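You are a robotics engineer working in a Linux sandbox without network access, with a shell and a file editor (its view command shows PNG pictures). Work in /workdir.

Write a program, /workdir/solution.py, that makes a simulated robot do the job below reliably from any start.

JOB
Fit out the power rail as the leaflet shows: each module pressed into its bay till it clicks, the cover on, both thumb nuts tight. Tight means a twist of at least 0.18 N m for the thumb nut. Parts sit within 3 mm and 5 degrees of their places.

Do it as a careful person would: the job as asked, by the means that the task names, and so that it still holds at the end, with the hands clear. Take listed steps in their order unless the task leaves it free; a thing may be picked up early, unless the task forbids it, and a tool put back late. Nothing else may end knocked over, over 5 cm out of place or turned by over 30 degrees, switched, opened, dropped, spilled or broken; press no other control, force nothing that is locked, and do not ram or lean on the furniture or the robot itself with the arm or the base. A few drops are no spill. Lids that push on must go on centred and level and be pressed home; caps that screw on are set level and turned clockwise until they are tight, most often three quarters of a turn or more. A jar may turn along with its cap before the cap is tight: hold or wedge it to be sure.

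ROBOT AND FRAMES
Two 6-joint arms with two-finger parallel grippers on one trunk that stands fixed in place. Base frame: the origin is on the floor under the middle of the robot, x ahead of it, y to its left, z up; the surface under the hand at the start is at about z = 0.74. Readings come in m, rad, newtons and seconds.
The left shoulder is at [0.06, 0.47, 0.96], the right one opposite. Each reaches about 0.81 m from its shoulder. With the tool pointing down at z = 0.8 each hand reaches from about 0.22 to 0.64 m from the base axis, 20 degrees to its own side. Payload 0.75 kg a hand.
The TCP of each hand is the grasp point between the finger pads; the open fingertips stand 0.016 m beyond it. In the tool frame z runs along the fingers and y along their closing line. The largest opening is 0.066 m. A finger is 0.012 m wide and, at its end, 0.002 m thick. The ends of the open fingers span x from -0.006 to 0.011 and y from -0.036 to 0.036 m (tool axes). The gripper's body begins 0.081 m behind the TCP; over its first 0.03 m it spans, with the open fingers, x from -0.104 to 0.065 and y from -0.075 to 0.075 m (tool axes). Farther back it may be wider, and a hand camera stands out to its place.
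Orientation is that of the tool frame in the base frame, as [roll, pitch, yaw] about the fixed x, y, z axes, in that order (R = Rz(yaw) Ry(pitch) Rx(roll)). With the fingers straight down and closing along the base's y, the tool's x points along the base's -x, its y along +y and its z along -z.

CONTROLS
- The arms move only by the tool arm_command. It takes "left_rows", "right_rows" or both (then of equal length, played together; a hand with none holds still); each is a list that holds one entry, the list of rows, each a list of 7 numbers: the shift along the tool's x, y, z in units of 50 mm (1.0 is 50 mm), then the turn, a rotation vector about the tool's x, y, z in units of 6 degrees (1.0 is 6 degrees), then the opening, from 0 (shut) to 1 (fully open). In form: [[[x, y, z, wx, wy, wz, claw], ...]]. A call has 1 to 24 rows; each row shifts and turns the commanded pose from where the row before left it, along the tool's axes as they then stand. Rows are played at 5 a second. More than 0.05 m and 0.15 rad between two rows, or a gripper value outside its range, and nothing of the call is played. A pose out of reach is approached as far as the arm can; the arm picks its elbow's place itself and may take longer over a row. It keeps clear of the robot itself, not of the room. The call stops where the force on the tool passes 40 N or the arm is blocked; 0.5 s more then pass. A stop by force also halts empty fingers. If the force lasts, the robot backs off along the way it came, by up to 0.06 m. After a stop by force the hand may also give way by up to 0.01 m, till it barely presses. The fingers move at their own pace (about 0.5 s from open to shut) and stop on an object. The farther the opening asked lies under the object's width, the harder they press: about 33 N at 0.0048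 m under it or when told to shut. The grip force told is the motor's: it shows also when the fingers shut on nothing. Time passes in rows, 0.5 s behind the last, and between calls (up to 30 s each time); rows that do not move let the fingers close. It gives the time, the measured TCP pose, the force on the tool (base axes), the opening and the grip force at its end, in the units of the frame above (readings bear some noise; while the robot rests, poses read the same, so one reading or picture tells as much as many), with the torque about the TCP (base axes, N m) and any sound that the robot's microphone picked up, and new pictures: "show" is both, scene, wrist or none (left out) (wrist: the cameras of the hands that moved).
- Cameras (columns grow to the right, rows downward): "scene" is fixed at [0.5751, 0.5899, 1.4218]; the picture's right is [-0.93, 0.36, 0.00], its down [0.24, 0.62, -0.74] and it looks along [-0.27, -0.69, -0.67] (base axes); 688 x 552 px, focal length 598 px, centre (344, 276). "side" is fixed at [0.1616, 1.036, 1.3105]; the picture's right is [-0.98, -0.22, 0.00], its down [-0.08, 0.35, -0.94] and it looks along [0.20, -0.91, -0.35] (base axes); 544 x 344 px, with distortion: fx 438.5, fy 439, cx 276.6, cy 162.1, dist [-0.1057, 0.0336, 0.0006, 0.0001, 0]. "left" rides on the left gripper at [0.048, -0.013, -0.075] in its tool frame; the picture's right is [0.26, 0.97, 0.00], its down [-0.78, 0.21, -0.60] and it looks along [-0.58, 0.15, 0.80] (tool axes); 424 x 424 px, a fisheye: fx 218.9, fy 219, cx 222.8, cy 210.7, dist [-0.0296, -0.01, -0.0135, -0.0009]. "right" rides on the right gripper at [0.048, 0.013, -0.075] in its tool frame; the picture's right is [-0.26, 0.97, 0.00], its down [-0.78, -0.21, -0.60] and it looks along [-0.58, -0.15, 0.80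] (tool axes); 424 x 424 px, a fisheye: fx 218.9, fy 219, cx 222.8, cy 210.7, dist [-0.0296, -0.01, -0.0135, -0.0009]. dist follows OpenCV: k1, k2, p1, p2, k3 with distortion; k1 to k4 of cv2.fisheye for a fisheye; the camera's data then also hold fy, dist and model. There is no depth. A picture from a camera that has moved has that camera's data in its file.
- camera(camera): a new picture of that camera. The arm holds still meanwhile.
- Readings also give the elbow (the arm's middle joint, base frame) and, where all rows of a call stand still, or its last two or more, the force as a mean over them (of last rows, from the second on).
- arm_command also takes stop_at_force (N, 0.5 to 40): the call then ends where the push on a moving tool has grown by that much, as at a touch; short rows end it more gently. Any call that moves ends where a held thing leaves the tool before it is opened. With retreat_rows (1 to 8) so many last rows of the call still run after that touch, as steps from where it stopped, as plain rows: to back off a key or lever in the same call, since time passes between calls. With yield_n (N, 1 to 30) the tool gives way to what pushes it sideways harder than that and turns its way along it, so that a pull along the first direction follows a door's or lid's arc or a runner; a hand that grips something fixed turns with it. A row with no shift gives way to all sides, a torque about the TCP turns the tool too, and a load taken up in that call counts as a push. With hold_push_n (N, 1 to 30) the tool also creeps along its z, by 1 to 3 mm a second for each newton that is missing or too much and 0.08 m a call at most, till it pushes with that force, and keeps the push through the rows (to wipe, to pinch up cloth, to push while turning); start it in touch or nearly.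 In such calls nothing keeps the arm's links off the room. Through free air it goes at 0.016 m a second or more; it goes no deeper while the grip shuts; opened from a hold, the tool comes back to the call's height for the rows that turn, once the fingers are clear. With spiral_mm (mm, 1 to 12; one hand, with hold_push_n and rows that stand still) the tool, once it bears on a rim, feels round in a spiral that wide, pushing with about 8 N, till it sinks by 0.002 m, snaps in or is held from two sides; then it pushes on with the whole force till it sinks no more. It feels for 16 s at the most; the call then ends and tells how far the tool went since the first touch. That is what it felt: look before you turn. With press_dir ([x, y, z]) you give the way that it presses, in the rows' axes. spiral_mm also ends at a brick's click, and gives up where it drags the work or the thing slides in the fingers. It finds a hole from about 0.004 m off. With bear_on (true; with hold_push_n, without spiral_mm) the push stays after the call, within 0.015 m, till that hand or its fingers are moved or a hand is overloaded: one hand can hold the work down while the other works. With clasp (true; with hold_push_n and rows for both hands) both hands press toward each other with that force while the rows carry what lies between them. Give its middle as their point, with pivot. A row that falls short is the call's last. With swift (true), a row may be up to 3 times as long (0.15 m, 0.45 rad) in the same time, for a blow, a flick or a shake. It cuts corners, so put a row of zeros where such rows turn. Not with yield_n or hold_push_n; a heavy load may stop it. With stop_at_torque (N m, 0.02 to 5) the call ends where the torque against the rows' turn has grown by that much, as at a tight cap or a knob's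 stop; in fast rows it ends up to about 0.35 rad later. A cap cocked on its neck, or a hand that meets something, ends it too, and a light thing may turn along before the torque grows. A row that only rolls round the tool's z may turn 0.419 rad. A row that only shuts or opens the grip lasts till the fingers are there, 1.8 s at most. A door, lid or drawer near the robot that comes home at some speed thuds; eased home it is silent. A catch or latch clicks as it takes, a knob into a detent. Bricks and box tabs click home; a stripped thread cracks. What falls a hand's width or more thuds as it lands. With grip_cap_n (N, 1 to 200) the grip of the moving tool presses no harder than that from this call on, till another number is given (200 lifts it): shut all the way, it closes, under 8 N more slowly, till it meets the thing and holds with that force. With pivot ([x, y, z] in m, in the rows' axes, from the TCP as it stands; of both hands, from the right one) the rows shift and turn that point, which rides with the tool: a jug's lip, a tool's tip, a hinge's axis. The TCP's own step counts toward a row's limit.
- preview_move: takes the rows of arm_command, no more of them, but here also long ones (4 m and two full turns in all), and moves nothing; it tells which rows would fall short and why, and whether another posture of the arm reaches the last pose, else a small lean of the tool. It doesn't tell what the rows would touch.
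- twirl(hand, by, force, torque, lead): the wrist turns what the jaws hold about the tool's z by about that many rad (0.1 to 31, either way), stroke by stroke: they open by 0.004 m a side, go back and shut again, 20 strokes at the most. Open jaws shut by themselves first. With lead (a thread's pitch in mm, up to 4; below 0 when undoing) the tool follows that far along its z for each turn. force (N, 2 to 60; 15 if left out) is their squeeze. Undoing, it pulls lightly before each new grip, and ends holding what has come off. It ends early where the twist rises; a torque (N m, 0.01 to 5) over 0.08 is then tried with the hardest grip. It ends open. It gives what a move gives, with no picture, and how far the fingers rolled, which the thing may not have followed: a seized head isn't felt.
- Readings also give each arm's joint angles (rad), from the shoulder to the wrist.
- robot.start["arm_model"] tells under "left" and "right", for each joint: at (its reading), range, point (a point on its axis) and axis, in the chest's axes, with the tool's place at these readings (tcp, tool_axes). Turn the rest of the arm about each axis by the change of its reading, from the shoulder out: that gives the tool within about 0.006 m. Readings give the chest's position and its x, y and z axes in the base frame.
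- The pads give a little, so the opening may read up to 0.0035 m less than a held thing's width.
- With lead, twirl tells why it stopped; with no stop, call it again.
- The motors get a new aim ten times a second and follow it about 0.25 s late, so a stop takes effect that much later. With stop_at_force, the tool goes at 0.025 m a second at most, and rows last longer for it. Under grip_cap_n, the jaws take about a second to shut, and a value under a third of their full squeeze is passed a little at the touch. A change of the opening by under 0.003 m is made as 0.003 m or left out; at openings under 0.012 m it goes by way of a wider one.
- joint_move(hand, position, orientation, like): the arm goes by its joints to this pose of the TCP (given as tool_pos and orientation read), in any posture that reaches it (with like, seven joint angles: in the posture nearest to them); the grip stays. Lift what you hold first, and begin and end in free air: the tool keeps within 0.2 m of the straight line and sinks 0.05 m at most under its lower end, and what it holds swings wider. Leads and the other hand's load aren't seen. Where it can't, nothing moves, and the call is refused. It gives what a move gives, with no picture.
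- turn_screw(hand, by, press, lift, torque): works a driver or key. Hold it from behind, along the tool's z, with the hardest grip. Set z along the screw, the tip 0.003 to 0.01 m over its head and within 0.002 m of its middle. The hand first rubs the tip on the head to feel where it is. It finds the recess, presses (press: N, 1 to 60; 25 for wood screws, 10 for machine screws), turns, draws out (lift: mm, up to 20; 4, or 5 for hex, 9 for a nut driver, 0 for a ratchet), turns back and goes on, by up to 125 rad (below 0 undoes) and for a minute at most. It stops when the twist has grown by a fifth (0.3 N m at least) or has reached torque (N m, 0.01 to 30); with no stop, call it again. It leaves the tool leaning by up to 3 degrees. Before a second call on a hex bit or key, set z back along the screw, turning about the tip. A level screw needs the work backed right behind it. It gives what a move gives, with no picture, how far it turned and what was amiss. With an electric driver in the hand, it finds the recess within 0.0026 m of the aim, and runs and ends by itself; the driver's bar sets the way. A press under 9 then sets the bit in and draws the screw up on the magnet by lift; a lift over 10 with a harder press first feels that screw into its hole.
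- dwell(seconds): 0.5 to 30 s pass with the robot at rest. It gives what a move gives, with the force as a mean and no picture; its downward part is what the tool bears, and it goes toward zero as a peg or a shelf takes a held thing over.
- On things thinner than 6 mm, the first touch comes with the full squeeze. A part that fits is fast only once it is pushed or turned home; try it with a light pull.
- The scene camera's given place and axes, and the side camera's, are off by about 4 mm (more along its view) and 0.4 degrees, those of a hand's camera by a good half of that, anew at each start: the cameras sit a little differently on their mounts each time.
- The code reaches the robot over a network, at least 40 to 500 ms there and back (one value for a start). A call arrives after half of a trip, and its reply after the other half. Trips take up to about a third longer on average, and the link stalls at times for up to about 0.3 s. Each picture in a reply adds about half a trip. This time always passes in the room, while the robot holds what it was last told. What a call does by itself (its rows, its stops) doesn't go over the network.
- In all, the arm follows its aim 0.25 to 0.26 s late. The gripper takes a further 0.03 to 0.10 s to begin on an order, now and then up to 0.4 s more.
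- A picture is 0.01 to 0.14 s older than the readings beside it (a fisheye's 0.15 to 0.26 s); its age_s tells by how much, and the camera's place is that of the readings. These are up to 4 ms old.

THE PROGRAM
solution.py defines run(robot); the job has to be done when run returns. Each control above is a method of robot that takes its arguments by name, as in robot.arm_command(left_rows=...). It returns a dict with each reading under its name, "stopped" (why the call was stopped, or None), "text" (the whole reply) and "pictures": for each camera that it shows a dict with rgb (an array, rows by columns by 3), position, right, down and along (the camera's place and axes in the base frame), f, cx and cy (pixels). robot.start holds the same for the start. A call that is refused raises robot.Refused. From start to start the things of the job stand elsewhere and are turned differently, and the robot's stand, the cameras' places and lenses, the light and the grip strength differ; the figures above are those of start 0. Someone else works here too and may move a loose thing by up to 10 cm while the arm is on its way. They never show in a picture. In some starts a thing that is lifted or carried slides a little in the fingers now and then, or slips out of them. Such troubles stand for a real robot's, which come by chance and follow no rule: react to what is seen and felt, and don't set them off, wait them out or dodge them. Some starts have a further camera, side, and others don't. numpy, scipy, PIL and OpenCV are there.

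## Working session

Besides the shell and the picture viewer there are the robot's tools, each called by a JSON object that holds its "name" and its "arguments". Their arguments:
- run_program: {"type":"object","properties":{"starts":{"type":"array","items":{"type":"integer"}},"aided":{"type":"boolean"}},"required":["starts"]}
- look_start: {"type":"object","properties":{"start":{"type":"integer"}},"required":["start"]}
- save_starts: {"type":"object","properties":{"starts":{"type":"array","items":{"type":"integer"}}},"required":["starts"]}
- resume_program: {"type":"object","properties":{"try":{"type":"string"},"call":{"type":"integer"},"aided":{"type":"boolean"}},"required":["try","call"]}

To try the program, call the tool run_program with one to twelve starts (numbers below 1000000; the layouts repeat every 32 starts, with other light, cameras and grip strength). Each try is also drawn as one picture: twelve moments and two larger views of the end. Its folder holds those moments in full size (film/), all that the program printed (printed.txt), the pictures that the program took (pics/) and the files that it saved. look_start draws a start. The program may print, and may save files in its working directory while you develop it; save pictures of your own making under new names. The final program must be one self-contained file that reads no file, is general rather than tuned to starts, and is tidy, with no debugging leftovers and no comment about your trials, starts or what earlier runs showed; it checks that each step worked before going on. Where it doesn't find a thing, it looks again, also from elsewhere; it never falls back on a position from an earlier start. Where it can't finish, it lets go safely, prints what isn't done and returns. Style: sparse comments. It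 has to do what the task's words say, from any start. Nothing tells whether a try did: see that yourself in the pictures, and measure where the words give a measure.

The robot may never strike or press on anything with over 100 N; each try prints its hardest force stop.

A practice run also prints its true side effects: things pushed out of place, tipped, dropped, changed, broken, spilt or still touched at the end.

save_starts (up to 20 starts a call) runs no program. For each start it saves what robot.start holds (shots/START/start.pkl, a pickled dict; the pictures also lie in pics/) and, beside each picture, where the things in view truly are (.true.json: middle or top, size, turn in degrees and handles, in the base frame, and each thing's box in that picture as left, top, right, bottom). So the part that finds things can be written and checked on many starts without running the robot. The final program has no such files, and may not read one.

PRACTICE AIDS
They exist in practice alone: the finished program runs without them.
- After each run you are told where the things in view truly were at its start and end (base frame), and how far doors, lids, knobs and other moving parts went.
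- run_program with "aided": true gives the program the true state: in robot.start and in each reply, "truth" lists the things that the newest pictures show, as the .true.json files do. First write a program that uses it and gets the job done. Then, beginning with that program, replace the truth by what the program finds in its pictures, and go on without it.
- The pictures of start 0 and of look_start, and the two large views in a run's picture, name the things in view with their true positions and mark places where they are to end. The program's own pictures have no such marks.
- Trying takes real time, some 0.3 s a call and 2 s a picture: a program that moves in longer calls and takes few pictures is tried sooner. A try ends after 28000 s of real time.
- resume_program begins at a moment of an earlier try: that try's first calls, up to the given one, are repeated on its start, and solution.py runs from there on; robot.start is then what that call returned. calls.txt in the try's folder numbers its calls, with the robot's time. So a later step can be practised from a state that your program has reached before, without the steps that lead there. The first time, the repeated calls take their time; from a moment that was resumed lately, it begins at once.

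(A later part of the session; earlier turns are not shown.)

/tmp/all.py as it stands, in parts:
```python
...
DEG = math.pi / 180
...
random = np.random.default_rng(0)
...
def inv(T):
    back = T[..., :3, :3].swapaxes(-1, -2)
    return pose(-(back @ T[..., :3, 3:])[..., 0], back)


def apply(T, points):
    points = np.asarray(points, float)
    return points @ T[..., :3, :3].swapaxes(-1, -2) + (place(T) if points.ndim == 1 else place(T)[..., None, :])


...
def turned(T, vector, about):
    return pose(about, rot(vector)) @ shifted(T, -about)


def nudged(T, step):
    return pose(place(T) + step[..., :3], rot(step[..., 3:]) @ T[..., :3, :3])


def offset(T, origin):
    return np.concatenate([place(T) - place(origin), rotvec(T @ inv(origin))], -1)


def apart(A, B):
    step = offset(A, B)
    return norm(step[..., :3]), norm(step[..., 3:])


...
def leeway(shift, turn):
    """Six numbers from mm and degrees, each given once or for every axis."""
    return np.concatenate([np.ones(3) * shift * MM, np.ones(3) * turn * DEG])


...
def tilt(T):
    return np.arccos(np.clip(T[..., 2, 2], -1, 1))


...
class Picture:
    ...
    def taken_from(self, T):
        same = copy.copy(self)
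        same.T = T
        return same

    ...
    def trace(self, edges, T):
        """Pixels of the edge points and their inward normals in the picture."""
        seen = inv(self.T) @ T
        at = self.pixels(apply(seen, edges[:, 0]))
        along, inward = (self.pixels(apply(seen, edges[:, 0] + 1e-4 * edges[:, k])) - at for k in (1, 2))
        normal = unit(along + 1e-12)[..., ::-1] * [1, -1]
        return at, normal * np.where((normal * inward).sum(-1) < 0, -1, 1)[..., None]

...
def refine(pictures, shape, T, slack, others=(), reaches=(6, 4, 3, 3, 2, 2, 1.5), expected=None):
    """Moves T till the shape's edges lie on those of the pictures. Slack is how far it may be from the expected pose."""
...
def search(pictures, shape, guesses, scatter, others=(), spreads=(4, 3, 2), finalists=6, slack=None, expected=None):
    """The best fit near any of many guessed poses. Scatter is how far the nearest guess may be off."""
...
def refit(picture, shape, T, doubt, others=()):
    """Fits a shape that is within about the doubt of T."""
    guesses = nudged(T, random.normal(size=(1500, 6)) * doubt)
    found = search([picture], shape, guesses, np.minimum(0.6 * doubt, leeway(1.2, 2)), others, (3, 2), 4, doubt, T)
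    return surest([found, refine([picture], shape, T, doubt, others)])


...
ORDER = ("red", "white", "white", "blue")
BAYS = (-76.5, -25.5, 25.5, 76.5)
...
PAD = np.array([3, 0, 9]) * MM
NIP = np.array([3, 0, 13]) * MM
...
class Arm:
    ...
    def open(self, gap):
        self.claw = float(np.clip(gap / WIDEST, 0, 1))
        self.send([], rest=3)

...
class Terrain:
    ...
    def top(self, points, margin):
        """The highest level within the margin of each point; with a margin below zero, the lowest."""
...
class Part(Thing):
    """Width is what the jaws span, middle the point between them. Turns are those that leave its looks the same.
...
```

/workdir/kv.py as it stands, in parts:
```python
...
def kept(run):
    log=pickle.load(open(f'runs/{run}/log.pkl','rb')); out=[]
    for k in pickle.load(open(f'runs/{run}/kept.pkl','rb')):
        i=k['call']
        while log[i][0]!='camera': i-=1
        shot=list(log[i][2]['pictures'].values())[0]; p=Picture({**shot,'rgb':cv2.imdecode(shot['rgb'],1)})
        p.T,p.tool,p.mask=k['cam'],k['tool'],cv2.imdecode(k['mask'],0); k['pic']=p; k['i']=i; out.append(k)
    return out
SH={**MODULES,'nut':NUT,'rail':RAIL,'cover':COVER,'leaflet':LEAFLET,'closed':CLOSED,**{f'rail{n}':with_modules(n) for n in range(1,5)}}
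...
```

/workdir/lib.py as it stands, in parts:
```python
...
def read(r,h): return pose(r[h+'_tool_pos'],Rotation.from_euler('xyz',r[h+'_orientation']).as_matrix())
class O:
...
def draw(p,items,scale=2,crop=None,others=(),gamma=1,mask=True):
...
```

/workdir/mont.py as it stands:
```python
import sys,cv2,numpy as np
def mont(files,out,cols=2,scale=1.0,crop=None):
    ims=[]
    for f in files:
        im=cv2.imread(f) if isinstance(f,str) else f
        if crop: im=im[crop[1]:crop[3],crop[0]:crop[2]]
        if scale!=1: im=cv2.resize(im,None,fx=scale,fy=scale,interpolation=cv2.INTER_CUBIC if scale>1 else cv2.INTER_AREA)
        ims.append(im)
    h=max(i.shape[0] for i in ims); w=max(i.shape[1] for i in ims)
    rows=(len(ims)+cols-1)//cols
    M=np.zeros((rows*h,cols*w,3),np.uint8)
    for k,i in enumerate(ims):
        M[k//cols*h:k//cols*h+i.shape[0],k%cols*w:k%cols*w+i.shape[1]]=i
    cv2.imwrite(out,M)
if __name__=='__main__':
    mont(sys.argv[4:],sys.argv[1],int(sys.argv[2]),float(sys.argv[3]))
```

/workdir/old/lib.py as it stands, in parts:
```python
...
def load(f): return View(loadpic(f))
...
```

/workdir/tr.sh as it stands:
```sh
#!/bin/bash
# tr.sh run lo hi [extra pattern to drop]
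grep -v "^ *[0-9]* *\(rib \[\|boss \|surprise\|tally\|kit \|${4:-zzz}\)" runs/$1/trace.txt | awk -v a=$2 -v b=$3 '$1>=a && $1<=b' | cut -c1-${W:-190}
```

View /workdir/v/a.png

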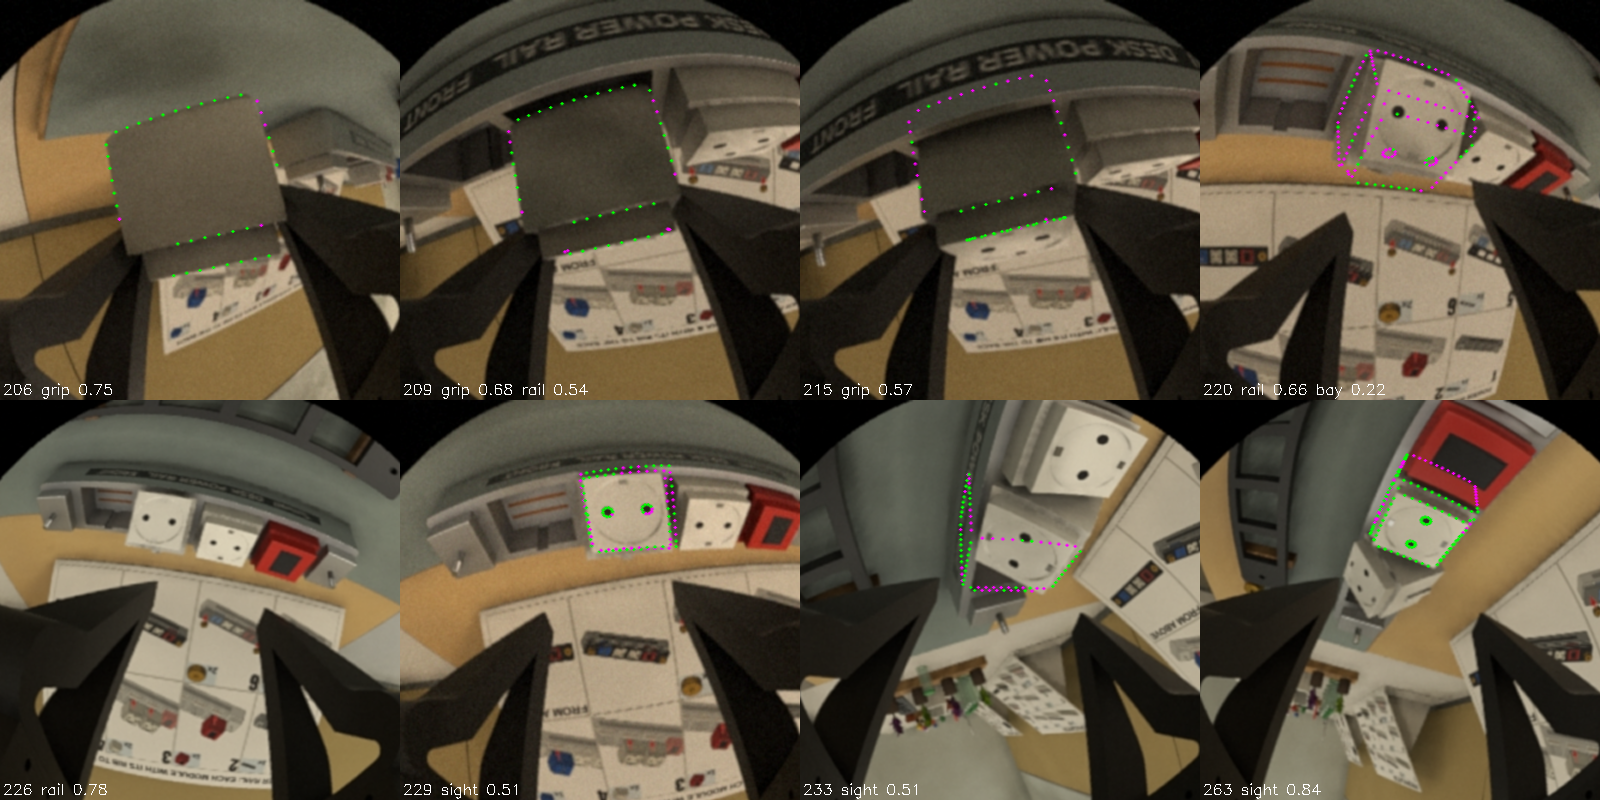

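```bash
cd /workdir && cat > t.py <<'EOF'
from kv import *
import re
rows=[]
for d in sorted(glob.glob('runs/0[23][0-9]*')):
    run=d[5:]
    if int(run[:3]) not in (27,28,30,31): continue
    tr=open(d+'/trace.txt').read().split('\n')
    ends={int(l[:4]):l for l in tr if l[4:].startswith('    end')}
    ks=[k for k in pickle.load(open(d+'/kept.pkl','rb')) if k['tag']=='grip' and k['kind'] in ORDER]
    for c,l in ends.items():
        a=[k for k in ks if k['call']<c][-1]; b=[k for k in ks if k['call']==c+1]
        g=inv(a['T'])@a['tool']; pad=apply(g,PAD)*1e3
        rot_=apart(inv(b[0]['T'])@b[0]['tool'],g)[1]/DEG if b else np.nan
        z=float(l.split('[')[1].split()[2])
        nxt=[x for x in tr if x[:4].strip() and int(x[:4])>c and ('in bay' in x or 'TROUBLE' in x or '   end' in x)][0]
        ok='in bay' in nxt and float(nxt.split()[3])>.4
        rows.append((pad[2],f"{run[4:]} {c} {a['kind']:5s} lean {180-tilt(g)/DEG:3.0f} close {'xy'[int(abs(g[1,1])>.7)]} pad {fmt(pad)} z {z:.1f} rot {rot_:.1f} score {b[0]['score'] if b else 0:.2f} {'ok' if ok else nxt[5:45]}",ok))
print(len(rows),sum(r[2] for r in rows))
for r in sorted(rows):
    if r[0]>37 or not r[2]: print(r[1])
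EOF
python3 t.py
```

```text
146 99
start78 186 blue  lean  60 close x pad [-0.34 1.69 29.3] z -1.5 rot nan score 0.00    end [0.28 -1.18 -8.41 -0.15 0.71 -0.2
start66 90 red   lean  17 close x pad [-0.19 0.89 29.7] z 0.6 rot nan score 0.00    end [-0.42 -0.64 -9.11 -0.30 0.04 0.0
start66 72 red   lean  22 close x pad [-0.00 0.99 29.9] z -0.1 rot nan score 0.00    end [0.61 1.80 -1.25 0.69 -0.19 -0.69
start66 81 red   lean  21 close x pad [-0.14 1.42 29.9] z -1.2 rot nan score 0.00    end [1.11 3.18 0.64 0.61 -0.36 -0.11]
start77 157 white lean   3 close x pad [-0.02 0.85 30.2] z 0.1 rot nan score 0.00 TROUBLE the white module does not go int
start77 148 white lean   6 close x pad [-0.05 0.71 30.3] z 0.0 rot nan score 0.00    end [0.57 2.24 0.11 0.22 0.10 -0.11] 
start77 141 white lean   7 close x pad [-0.05 0.60 30.7] z 0.7 rot nan score 0.00    end [0.50 2.24 0.00 0.43 0.14 -0.07] 
start77 133 white lean  10 close x pad [0.14 0.45 31.1] z -0.7 rot nan score 0.00    end [1.25 2.48 0.73 0.48 -0.29 0.32] 
start86 63 red   lean  51 close x pad [-0.09 -0.88 31.2] z -0.3 rot nan score 0.00    end [-3.12 -3.76 -7.83 -0.14 -0.26 0.
start58 150 white lean  60 close x pad [0.39 1.99 31.3] z -5.7 rot nan score 0.00    end [-0.07 -0.43 -9.26 0.13 0.04 0.12
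start86 159 white lean  62 close x pad [-0.18 0.73 31.9] z -1.2 rot nan score 0.00    end [-1.15 1.89 -2.44 0.50 0.04 0.12]
start86 167 white lean  62 close x pad [0.57 -0.23 32.3] z -2.4 rot nan score 0.00    end [-0.78 -1.79 -8.89 -0.40 0.24 -0.
start86 234 blue  lean  40 close y pad [1.66 -0.25 33.0] z -2.0 rot nan score 0.00    end [-0.91 -0.69 -8.90 0.18 0.37 -0.1
start75 191 blue  lean  30 close y pad [-1.18 -0.36 33.3] z -1.1 rot nan score 0.00    end [-0.53 0.71 -7.22 -0.03 0.07 -0.0
start74 99 red   lean  41 close y pad [-0.04 -0.07 33.4] z -6.2 rot 9.4 score 0.74    end [-0.39 -0.68 -9.30 -0.14 0.03 0.1
start91 253 blue  lean  30 close y pad [0.10 -0.07 34.0] z 0.2 rot nan score 0.00    end [-0.03 -0.06 -7.94 0.34 0.23 -0.0
start48 61 red   lean  29 close y pad [-0.06 0.36 34.3] z -0.9 rot nan score 0.00 TROUBLE the red module does not go into 
start77 194 white lean  19 close y pad [-0.33 -0.09 34.4] z -0.5 rot nan score 0.00    end [1.81 0.29 -1.70 -0.13 -0.09 0.18
start60 218 blue  lean  31 close y pad [0.21 0.03 34.4] z -6.7 rot 12.9 score 0.71 TROUBLE the blue module is not held as i
start48 49 red   lean  30 close y pad [-0.19 0.22 34.5] z -0.3 rot nan score 0.00    end [1.56 0.89 -0.89 4.64 3.83 -0.87]
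start73 179 blue  lean  60 close y pad [2.55 -0.14 34.6] z -8.6 rot 7.5 score 0.65    end [-2.15 -0.25 -5.55 -0.18 0.65 0.2
start74 234 blue  lean  42 close y pad [-0.74 0.05 34.7] z -3.2 rot nan score 0.00    end [3.03 0.54 -9.37 -0.19 -0.06 -0.1
start62 64 red   lean  60 close x pad [-0.13 -0.69 34.8] z -3.3 rot nan score 0.00    end [-0.08 -1.06 -9.68 -0.03 -0.80 0.
start71 254 white lean  19 close y pad [0.92 -0.13 35.0] z -2.6 rot nan score 0.00 TROUBLE the white module does not go int
start72 132 white lean  16 close y pad [-0.33 -0.23 35.1] z 2.1 rot nan score 0.00 TROUBLE the white module does not go int
start71 244 white lean  18 close y pad [0.94 -0.23 35.3] z -2.7 rot nan score 0.00    end [-0.58 1.07 -2.58 0.49 0.27 -0.40
start55 153 white lean  61 close x pad [0.01 1.04 35.3] z -3.5 rot nan score 0.00    end [0.36 0.00 -9.88 0.21 0.49 -0.37]
start63 166 white lean  30 close y pad [-14.6 0.02 35.4] z -4.5 rot nan score 0.00    end [-6.03 0.79 -9.76 -0.25 1.09 -0.0
start77 221 white lean  28 close y pad [-1.63 -0.17 35.4] z -2.9 rot nan score 0.00 TROUBLE the white module does not go int
start60 209 blue  lean  20 close y pad [0.97 -0.04 35.4] z -5.0 rot nan score 0.00    end [2.28 1.04 -6.65 0.60 -0.29 -0.93
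start71 236 white lean  19 close y pad [0.83 -0.06 35.5] z -3.0 rot nan score 0.00    end [-0.60 1.24 -2.68 0.24 0.16 -0.61
start77 203 white lean  25 close y pad [-0.83 -0.06 35.6] z -1.7 rot nan score 0.00    end [2.18 1.36 -2.67 -0.01 -0.73 0.24
start77 212 white lean  28 close y pad [-1.62 -0.17 35.6] z -2.7 rot nan score 0.00    end [1.55 0.92 -2.94 -0.14 -0.66 0.51
start63 176 white lean  20 close y pad [-14.1 0.05 35.8] z -9.8 rot 10.4 score 0.56 TROUBLE the white module is not held as 
start71 226 white lean  18 close y pad [0.90 -0.08 36.0] z -1.8 rot nan score 0.00    end [-0.30 1.33 -3.00 -0.14 0.56 -0.5
start63 230 white lean  40 close y pad [0.50 -0.02 36.1] z -6.0 rot 11.6 score 0.61    end [0.64 -0.24 -10.7 0.39 -0.13 -0.1
start72 125 white lean  17 close y pad [0.04 -0.04 36.5] z -3.7 rot nan score 0.00    end [-2.65 0.04 2.08 -0.08 0.46 -0.67
start55 121 white lean  23 close x pad [0.07 -0.68 36.6] z -2.4 rot nan score 0.00 TROUBLE the white module is not held as 
start85 215 blue  lean  56 close y pad [1.55 -0.05 36.8] z -3.9 rot nan score 0.00    end [2.16 0.25 -7.56 0.07 -0.27 -0.15
start49 182 blue  lean  31 close y pad [-0.21 0.05 37.0] z -7.2 rot 9.8 score 0.71    end [0.77 0.41 -9.10 0.33 0.22 -0.05]
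start66 144 white lean  62 close x pad [0.17 2.28 37.1] z -3.3 rot nan score 0.00    end [0.29 0.83 -4.30 0.55 0.43 -0.24]
start77 354 blue  lean  36 close y pad [1.12 -0.05 37.2] z -9.7 rot 0.4 score 0.74 ok
start66 153 white lean  57 close x pad [0.01 0.74 37.4] z -4.3 rot 1.0 score 0.67 in bay 0.23 79.98 [-0.02 -0.03 2.51 0.08
start66 135 white lean  64 close x pad [0.24 2.08 37.5] z -2.0 rot nan score 0.00    end [0.32 1.73 -3.33 0.77 0.12 -0.39]
start62 110 white lean  39 close y pad [0.08 0.06 37.5] z -10.1 rot 0.2 score 0.67 ok
start55 214 white lean  59 close x pad [-0.05 -1.88 38.0] z -7.8 rot 0.4 score 0.57 in bay 0.22 94.40 [-0.89 -1.03 14.1 1.54
start47 211 blue  lean  35 close y pad [-0.93 0.01 38.7] z -9.1 rot 3.9 score 0.74 ok
start61 216 blue  lean  11 close y pad [-2.54 -0.12 39.6] z -15.8 rot 0.3 score 0.80 ok
start61 207 blue  lean  20 close y pad [-1.90 -0.13 40.1] z -2.5 rot nan score 0.00    end [-0.04 0.34 -15.8 -0.57 -0.25 -0.
start82 186 blue  lean  46 close y pad [-3.31 -0.24 40.3] z -8.6 rot 0.5 score 0.62 ok
start61 200 blue  lean  26 close y pad [-0.75 0.11 40.5] z -2.7 rot nan score 0.00    end [1.55 1.41 -2.45 0.28 0.24 -0.20]
start82 178 blue  lean  50 close y pad [-3.27 -0.07 40.8] z -0.7 rot nan score 0.00    end [-1.86 0.46 -8.62 0.18 0.64 -0.11
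start77 248 white lean   7 close y pad [0.42 -0.05 41.9] z -8.3 rot 0.4 score 0.62 ok
```

```bash
cd /workdir && cat > t.py <<'EOF'
from kv import *
import re
def pivoted(view,shape,grip,others):
    guesses=nudged(turned(grip,np.outer(random.uniform(-.7,.7,4000),Y),NIP),random.normal(size=(4000,6))*leeway((3,.5,3),(.5,1,.5)))
    return search([view],shape,guesses,leeway((1.5,.4,1.5),(.4,2,.4)),others,(3,2,2),4)
ims=[]
for run in sys.argv[1:]:
    tr=open(f'runs/{run}/trace.txt').read().split('\n')
    ends={int(l[:4])+1 for l in tr if l[4:].startswith('    end')}
    out=[]
    for k in kept(run):
        if k['tag']=='grip' and k['kind'] in ORDER and k['call'] in ends:
            p=k['pic']; Ti=inv(k['tool']); view=p.taken_from(Ti@p.T); grip=Ti@k['T']
            others=[O(SH[n],Ti@T) for n,T in k['others'] if n in SH]
            t=time.time(); f=pivoted(view,SH[k['kind']],grip,others); t=time.time()-t
            f0=refine([view],SH[k['kind']],grip,Part.play,others,(2,1.5))
            out.append(f"{k['call']}: {f0.score:.2f}/{f0.count:.0f}>{f.score:.2f}/{f.count:.0f} {offset(f.T,grip)[4]/DEG:.0f}")
    print(run[4:],' | '.join(out),flush=True)
EOF
python3 t.py 031_start55 028_start66 030_start63 031_start6{0,1,2} 031_start5{7,8} > /tmp/a.txt & python3 t.py 030_start{47,48,49,51,52} 028_start{72,75,77,78} > /tmp/b.txt; wait; cat /tmp/a.txt /tmp/b.txt
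```

```text
start55 83: 0.77/68>0.79/68 -0 | 161: 0.79/37>0.79/36 0 | 215: 0.55/36>0.56/36 -0
start66 99: 0.85/76>0.85/76 -0 | 154: 0.68/37>0.69/37 0
start63 93: 0.73/64>0.75/65 -2 | 177: 0.58/76>0.84/71 4 | 231: 0.61/66>0.67/67 2 | 241: 0.68/65>0.71/66 -1 | 332: 0.76/68>0.78/69 -0 | 381: 0.67/66>0.77/59 -0
start60 48: 0.77/68>0.77/68 0 | 119: 0.78/64>0.79/64 0 | 156: 0.68/69>0.69/69 -0 | 219: 0.79/50>0.89/50 0 | 256: 0.68/69>0.71/70 2
start61 50: 0.76/72>0.80/71 -2 | 113: 0.77/67>0.78/66 0 | 145: 0.63/70>0.64/69 1 | 217: 0.80/67>0.82/66 -0
start62 75: 0.79/34>0.69/47 -0 | 111: 0.67/67>0.72/62 -1 | 146: 0.77/65>0.78/65 0 | 201: 0.72/46>0.74/46 -0
start57 50: 0.71/36>0.74/35 -0 | 107: 0.78/69>0.78/68 -0 | 143: 0.72/69>0.78/68 -1 | 196: 0.65/66>0.73/62 -0
start58 70: 0.74/67>0.74/67 -0 | 106: 0.77/37>0.78/36 -0 | 159: 0.68/28>0.76/35 -3 | 227: 0.78/66>0.82/66 0
start47 46: 0.76/66>0.76/66 0 | 114: 0.76/44>0.76/44 0 | 152: 0.69/69>0.70/68 0 | 212: 0.74/66>0.75/64 0
start48 92: 0.73/67>0.76/66 -0 | 125: 0.80/54>0.80/54 0 | 161: 0.71/68>0.71/68 -0 | 218: 0.79/61>0.80/62 0
start49 48: 0.77/73>0.77/73 0 | 79: 0.69/67>0.68/67 -0 | 123: 0.76/71>0.75/71 -0 | 183: 0.71/65>0.72/65 0 | 192: 0.76/65>0.76/65 0
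start51 69: 0.80/66>0.81/65 -0 | 123: 0.83/64>0.84/65 -1 | 161: 0.74/33>0.68/37 -7 | 219: 0.73/63>0.74/63 0
start52 84: 0.71/50>0.71/51 -0 | 138: 0.78/26>0.73/36 -8 | 173: 0.76/24>0.73/36 -9 | 231: 0.71/65>0.71/66 0
start72 46: 0.76/41>0.77/41 0 | 86: 0.76/59>0.69/67 1 | 165: 0.71/70>0.71/70 -0 | 248: 0.69/62>0.69/62 1
start75 48: 0.72/75>0.75/73 0 | 102: 0.76/66>0.78/66 -0 | 137: 0.68/67>0.70/66 -1 | 200: 0.75/65>0.75/68 1
start77 100: 0.73/69>0.71/68 -2 | 249: 0.63/72>0.73/68 -2 | 284: 0.78/64>0.80/64 -0 | 355: 0.74/65>0.74/65 0
start78 66: 0.81/65>0.80/65 -0 | 98: 0.72/68>0.75/66 0 | 135: 0.79/35>0.69/49 -0 | 195: 0.70/34>0.76/36 -6
```

```bash
cd /workdir && python3 - <<'EOF'
from kv import *
ims=[]
for run,calls in (('031_start55',(209,215)),('028_start66',(147,154))):
  ks=kept(run)
  for c in calls:
    k=min((k for k in ks if k['tag']=='grip'),key=lambda k:abs(k['call']-c))
    im=draw(k['pic'],[(SH[k['kind']],k['T'])],2.4,mask=False,gamma=.7,others=[O(SH[n],T) for n,T in k['others'] if n in SH])[100:620,230:830].copy()
    cv2.putText(im,f"{k['call']} {k['score']:.2f}",(2,im.shape[0]-6),0,.5,(255,255,255),1); ims.append(im)
mont(ims,'v/a.png',2)
EOF
```

```text
(no output)
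```

View /workdir/v/a.png

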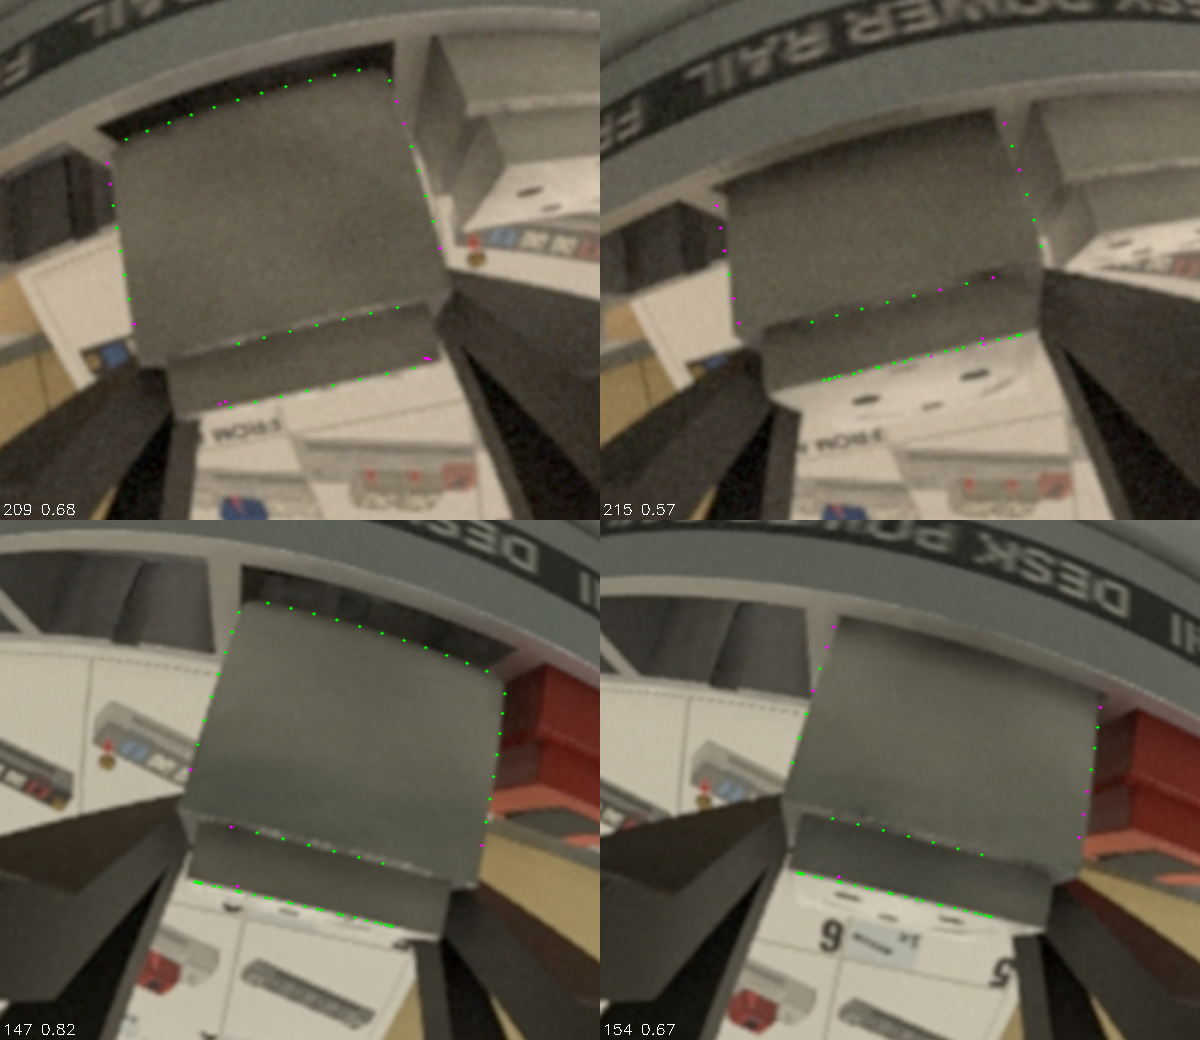

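```bash
cd /workdir && W=130 ./tr.sh 031_start55 209 215; W=130 ./tr.sh 031_start55 148 162 ; cat > t.py <<'EOF'
from kv import *
import re
for run in sys.argv[1:]:
    tr=open(f'runs/{run}/trace.txt').read().split('\n')
    ends={int(l[:4])+1 for l in tr if l[4:].startswith('    end')}
    out=[]
    for k in kept(run):
        if k['tag']=='grip' and k['kind'] in ORDER and k['call'] in ends:
            p=k['pic']; n,R=[o for o in k['others'] if o[0].startswith('rail')][0]
            others=[O(SH[m],T) for m,T in k['others'] if m in SH and m!=n]+[O(SH[k['kind']],k['T'])]
            f=refit(p,SH[n],R,leeway(2.5,(.3,.3,.8)),others)
            M=inv(f.T)@k['T']; top=apply(M,np.array([0,0,.037]))*1e3; top[0]-=BAYS[np.abs(top[0]-np.array(BAYS)).argmin()]
            out.append(f"{k['call']}: L{180-tilt(inv(k['T'])@k['tool'])/DEG:.0f} r{f.score:.2f} x{top[0]:.1f} y{top[1]:.1f} t{tilt(M)/DEG:.0f}")
    print(run[4:],' | '.join(out),flush=True)
EOF
python3 t.py 031_start55 028_start66 030_start63 031_start6{0,1,2} 031_start5{7,8} > /tmp/a.txt & python3 t.py 030_start{47,48,49,51,52} 028_start{72,75,77,78} > /tmp/b.txt; wait; cat /tmp/a.txt /tmp/b.txt
```

```text
 209 grip 0.68 0.67 44.73 [3.06 -0.38 6.29 -0.10 -0.49 0.16] [-1.26 0.21 0.03 0.03 -3.37 0.07] gap 43.80
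 209 rail 0.54 0.51 328.61 [-1.00 0.14 0.51 0.13 -0.19 -0.03]
 211    start [0.26 -0.00 0.68 0.20 -0.30 0.08]
 212    step [-0.39 3.71 -2.34 3.05 3.41 0.31] [-5.10 -6.90 4.20]
 213    step [-0.55 -2.47 -8.92 3.50 2.91 1.19] [1.30 3.40 5.40]
 214    step [-0.41 -0.45 -7.82 0.38 -0.43 0.27] [-9.10 -7.90 7.10]
 214    end [-0.41 -0.45 -7.82 0.38 -0.43 0.27] [-9.10 -7.90 7.10]
 215 grip 0.57 0.61 36.21 [3.20 0.15 2.80 0.20 0.25 -0.31] [-1.32 -0.33 2.32 -0.06 -0.11 -0.01] gap 43.80
 215    corners [-12.4 -12.3 -11.7 -11.6]
 148    start [0.83 0.02 0.40 -0.08 0.19 0.04]
 149    step [1.11 2.34 -0.35 3.09 -3.51 -0.02] [-4.00 6.10 7.10]
 150    step [0.57 1.28 -2.10 3.93 -2.67 -0.72] [3.60 -5.20 7.20]
 151    step [0.19 -1.89 -4.49 3.73 -2.88 -0.73] [2.90 -6.50 6.50]
 152    step [0.64 1.19 -3.31 0.71 0.65 -0.08] [-10.3 10.3 10.5]
 153    step [0.63 1.31 -3.51 0.73 0.51 0.07] [-4.50 3.70 13.0]
 153    end [0.63 1.31 -3.51 0.73 0.51 0.07] [-4.50 3.70 13.0]
 156 grip 0.51 0.76 42.33 [-0.40 0.02 4.65 0.06 0.11 -0.02] [-1.72 0.14 0.17 -0.20 -4.83 0.18] gap 43.80
 156 rail 0.70 0.65 325.39 [0.24 -0.01 -0.12 -0.19 0.33 -0.01]
 157    start [-0.34 0.00 -0.72 -0.11 -0.01 0.13]
 158    step [0.90 0.62 -3.81 2.69 -3.37 0.01] [-9.10 9.90 5.20]
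 159    step [0.18 0.17 -7.26 3.33 -3.38 -0.54] [6.70 -7.80 5.70]
 160    step [0.36 0.00 -9.88 0.21 0.49 -0.37] [-5.40 5.30 5.00]
 160    end [0.36 0.00 -9.88 0.21 0.49 -0.37] [-5.40 5.30 5.00]
 161 grip 0.78 0.79 36.89 [0.19 -0.12 -0.83 0.06 -0.13 0.04] [0.17 0.00 -0.26 0.01 0.01 -0.01] gap 43.80
 161    corners [-9.52 -9.25 -9.90 -9.63]
start55 83: L30 r0.89 x-0.3 y1.4 t1 | 161: L56 r0.62 x0.3 y-1.4 t1 | 215: L60 r0.51 x-1.0 y0.3 t1
start66 99: L15 r0.88 x0.2 y1.1 t1 | 154: L58 r0.68 x0.7 y1.1 t0
start63 93: L41 r0.87 x-0.5 y0.1 t1 | 177: L10 r0.83 x-7.6 y0.9 t9 | 231: L28 r0.78 x-6.8 y0.7 t11 | 241: L28 r0.83 x0.7 y0.1 t1 | 332: L2 r0.78 x4.1 y0.8 t8 | 381: L41 r0.77 x0.5 y-0.3 t0
start60 48: L21 r0.90 x0.2 y0.4 t0 | 119: L25 r0.86 x2.5 y0.5 t6 | 156: L0 r0.70 x0.3 y-0.0 t1 | 219: L44 r0.72 x2.9 y0.1 t12 | 256: L0 r0.68 x0.2 y0.9 t0
start61 50: L18 r0.88 x-0.3 y0.7 t0 | 113: L23 r0.90 x2.5 y0.3 t5 | 145: L0 r0.81 x-1.0 y-0.1 t0 | 217: L12 r0.77 x-0.5 y0.6 t1
start62 75: L56 r0.64 x-0.5 y-1.2 t1 | 111: L39 r0.73 x0.6 y-0.3 t0 | 146: L21 r0.72 x-1.5 y0.1 t1 | 201: L45 r0.73 x2.0 y1.0 t4
start57 50: L53 r0.79 x0.5 y0.2 t0 | 107: L31 r0.86 x0.1 y-0.0 t0 | 143: L21 r0.80 x0.0 y1.4 t0 | 196: L24 r0.85 x2.2 y0.4 t5
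start58 70: L42 r0.89 x-0.8 y0.1 t1 | 106: L54 r0.67 x0.5 y-1.4 t1 | 159: L57 r0.57 x0.6 y-0.3 t0 | 227: L30 r0.71 x-0.9 y0.5 t1
start47 46: L31 r0.77 x0.0 y1.5 t1 | 114: L50 r0.82 x-0.6 y0.2 t0 | 152: L10 r0.74 x0.3 y0.4 t0 | 212: L32 r0.73 x2.3 y0.2 t4
start48 92: L31 r0.84 x-0.4 y0.2 t1 | 125: L40 r0.78 x-0.4 y0.1 t0 | 161: L10 r0.80 x-0.5 y-0.3 t0 | 218: L37 r0.75 x1.7 y0.5 t4
start49 48: L21 r0.84 x-0.3 y0.9 t1 | 79: L10 r0.81 x0.3 y0.6 t0 | 123: L4 r0.74 x0.6 y2.1 t4 | 183: L21 r0.77 x5.9 y1.0 t10 | 192: L21 r0.78 x0.6 y0.2 t1
start51 69: L41 r0.92 x-0.2 y-0.2 t1 | 123: L51 r0.86 x1.3 y-0.0 t1 | 161: L59 r0.53 x0.7 y-1.1 t3 | 219: L29 r0.80 x-0.0 y0.4 t0
start52 84: L41 r0.70 x0.2 y1.3 t1 | 138: L60 r0.54 x0.8 y-2.1 t3 | 173: L60 r0.53 x0.9 y-1.4 t0 | 231: L30 r0.68 x0.1 y0.0 t0
start72 46: L51 r0.77 x-1.4 y0.6 t1 | 86: L39 r0.74 x-0.7 y0.0 t0 | 165: L17 r0.72 x2.8 y0.5 t3 | 248: L44 r0.66 x1.1 y0.2 t1
start75 48: L30 r0.85 x-0.8 y0.3 t1 | 102: L36 r0.88 x-1.2 y-0.1 t0 | 137: L11 r0.81 x-0.3 y1.1 t0 | 200: L22 r0.81 x0.2 y0.0 t0
start77 100: L39 r0.84 x0.4 y-0.2 t1 | 249: L8 r0.85 x1.7 y-0.8 t1 | 284: L31 r0.79 x2.2 y0.8 t5 | 355: L35 r0.64 x-0.1 y0.2 t0
start78 66: L40 r0.86 x-0.1 y-0.8 t0 | 98: L30 r0.88 x-0.3 y0.7 t0 | 135: L53 r0.60 x-0.0 y-1.1 t1 | 195: L57 r0.57 x1.9 y-0.8 t1
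```

```bash
cd /workdir && python3 - <<'EOF'
from lib import *
log=pickle.load(open('runs/031_start55/log.pkl','rb'))
for i in (190,191,204,205,271,272,274,275):
    r=log[i][2]
    for h in ('left','right'):
        if h+'_rows' in log[i][1]: print(i,h,r[h+'_tool_pos'],r[h+'_contact_force'],r[h+'_finger_gap'])
EOF
W=150 ./tr.sh 028_start66 154 185 "   step\|   start" | head -30
```

```text
190 right [0.4683, -0.318, 0.786] [-2.9, -1.4, 3.3] 0.0438
191 right [0.4679, -0.3185, 0.8132] [0.1, -1.0, -4.1] 0.0438
204 right [0.5308, -0.2491, 0.7925] [-3.0, -0.6, 3.0] 0.0438
205 right [0.5313, -0.2485, 0.8246] [4.8, 0.8, -5.8] 0.0438
271 left [0.5539, 0.044, 0.805] [-6.2, 5.6, 1.0] 0.0438
272 left [0.55, 0.0474, 0.8053] [12.4, -8.0, -11.3] 0.0438
274 left [0.5392, 0.0549, 0.8067] [-2.1, 5.3, 8.8] 0.0438
275 left [0.5342, 0.0579, 0.8079] [16.6, -10.6, -16.2] 0.0447
 154 grip 0.67 0.67 37.28 [1.11 -0.15 1.46 0.03 0.96 -0.01] [-0.13 -0.01 0.25 -0.02 0.06 0.03] gap 43.90
 154    corners [-5.70 -6.02 -6.02 -6.34]
 157 fingertips left 0.26 50.00 25.00
 159 rail 0.80 355.53 [-0.58 -0.42 -0.39 0.03 0.03 -0.07]
 159 in bay 0.23 79.98 [-0.02 -0.03 2.51 0.08 -0.36 -0.17]
 159 TROUBLE the white module is not in its bay
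 160    lift [0.17 0.56 42.3 0.09 -0.22 0.08] [-1.20 1.30 -1.90]
 164 rail from afar 0.85 420.05 [0.79 -0.86 -0.63 -0.01 -0.49 -0.03]
 166 sight white module 0.51 85.78 contrast 0.64 (548.5 47.3 788.1 tilt 23.7 yaw -87.9) moved [-7.16 0.89 -8.27]
 166 TROUBLE no hand can press there
 170 rail from afar 0.85 423.31 [-1.27 0.61 -0.66 0.04 -0.25 -0.00]
 172 sight white module 0.58 89.64 contrast 0.57 (549.9 46.3 791.5 tilt 30.8 yaw 89.4) moved [-4.53 -0.64 2.16]
 172 plan white module left inf lean 70.00 closing [0.00 1.00 0.00] rests 740
 172 TROUBLE no hand can press there
 176 rail from afar 0.83 419.51 [1.17 0.16 0.55 0.01 -0.33 0.10]
 178 sight white module 0.55 85.67 contrast 0.57 (550.3 46.6 791.9 tilt 33.1 yaw -90.0) moved [0.43 0.27 0.42]
 178 plan white module left inf lean 70.00 closing [0.00 1.00 0.00] rests 744
 178 fingertips left 1.22 50.00 25.00
 178 DRAG white module [550.3 46.6 818.9] [-35.0 0.00 0.00] [0.72 0.71 0.85 1.00 0.73 0.50 0.41 0.48 0.63 0.88 0.77 0.70]
 181    dragged [-40.0 4.08 -30.8 1.98 2.26 -0.12] [7.20 -6.70 -2.00]
 185 sight white module 0.58 55.36 contrast 0.51 (522.2 52.8 797.0 tilt 164.2 yaw 89.5) moved [11.8 2.10 5.06]
 185 plan white module right 6.16 lean 140.00 closing [-0.00 -1.00 0.00] rests 1977
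```

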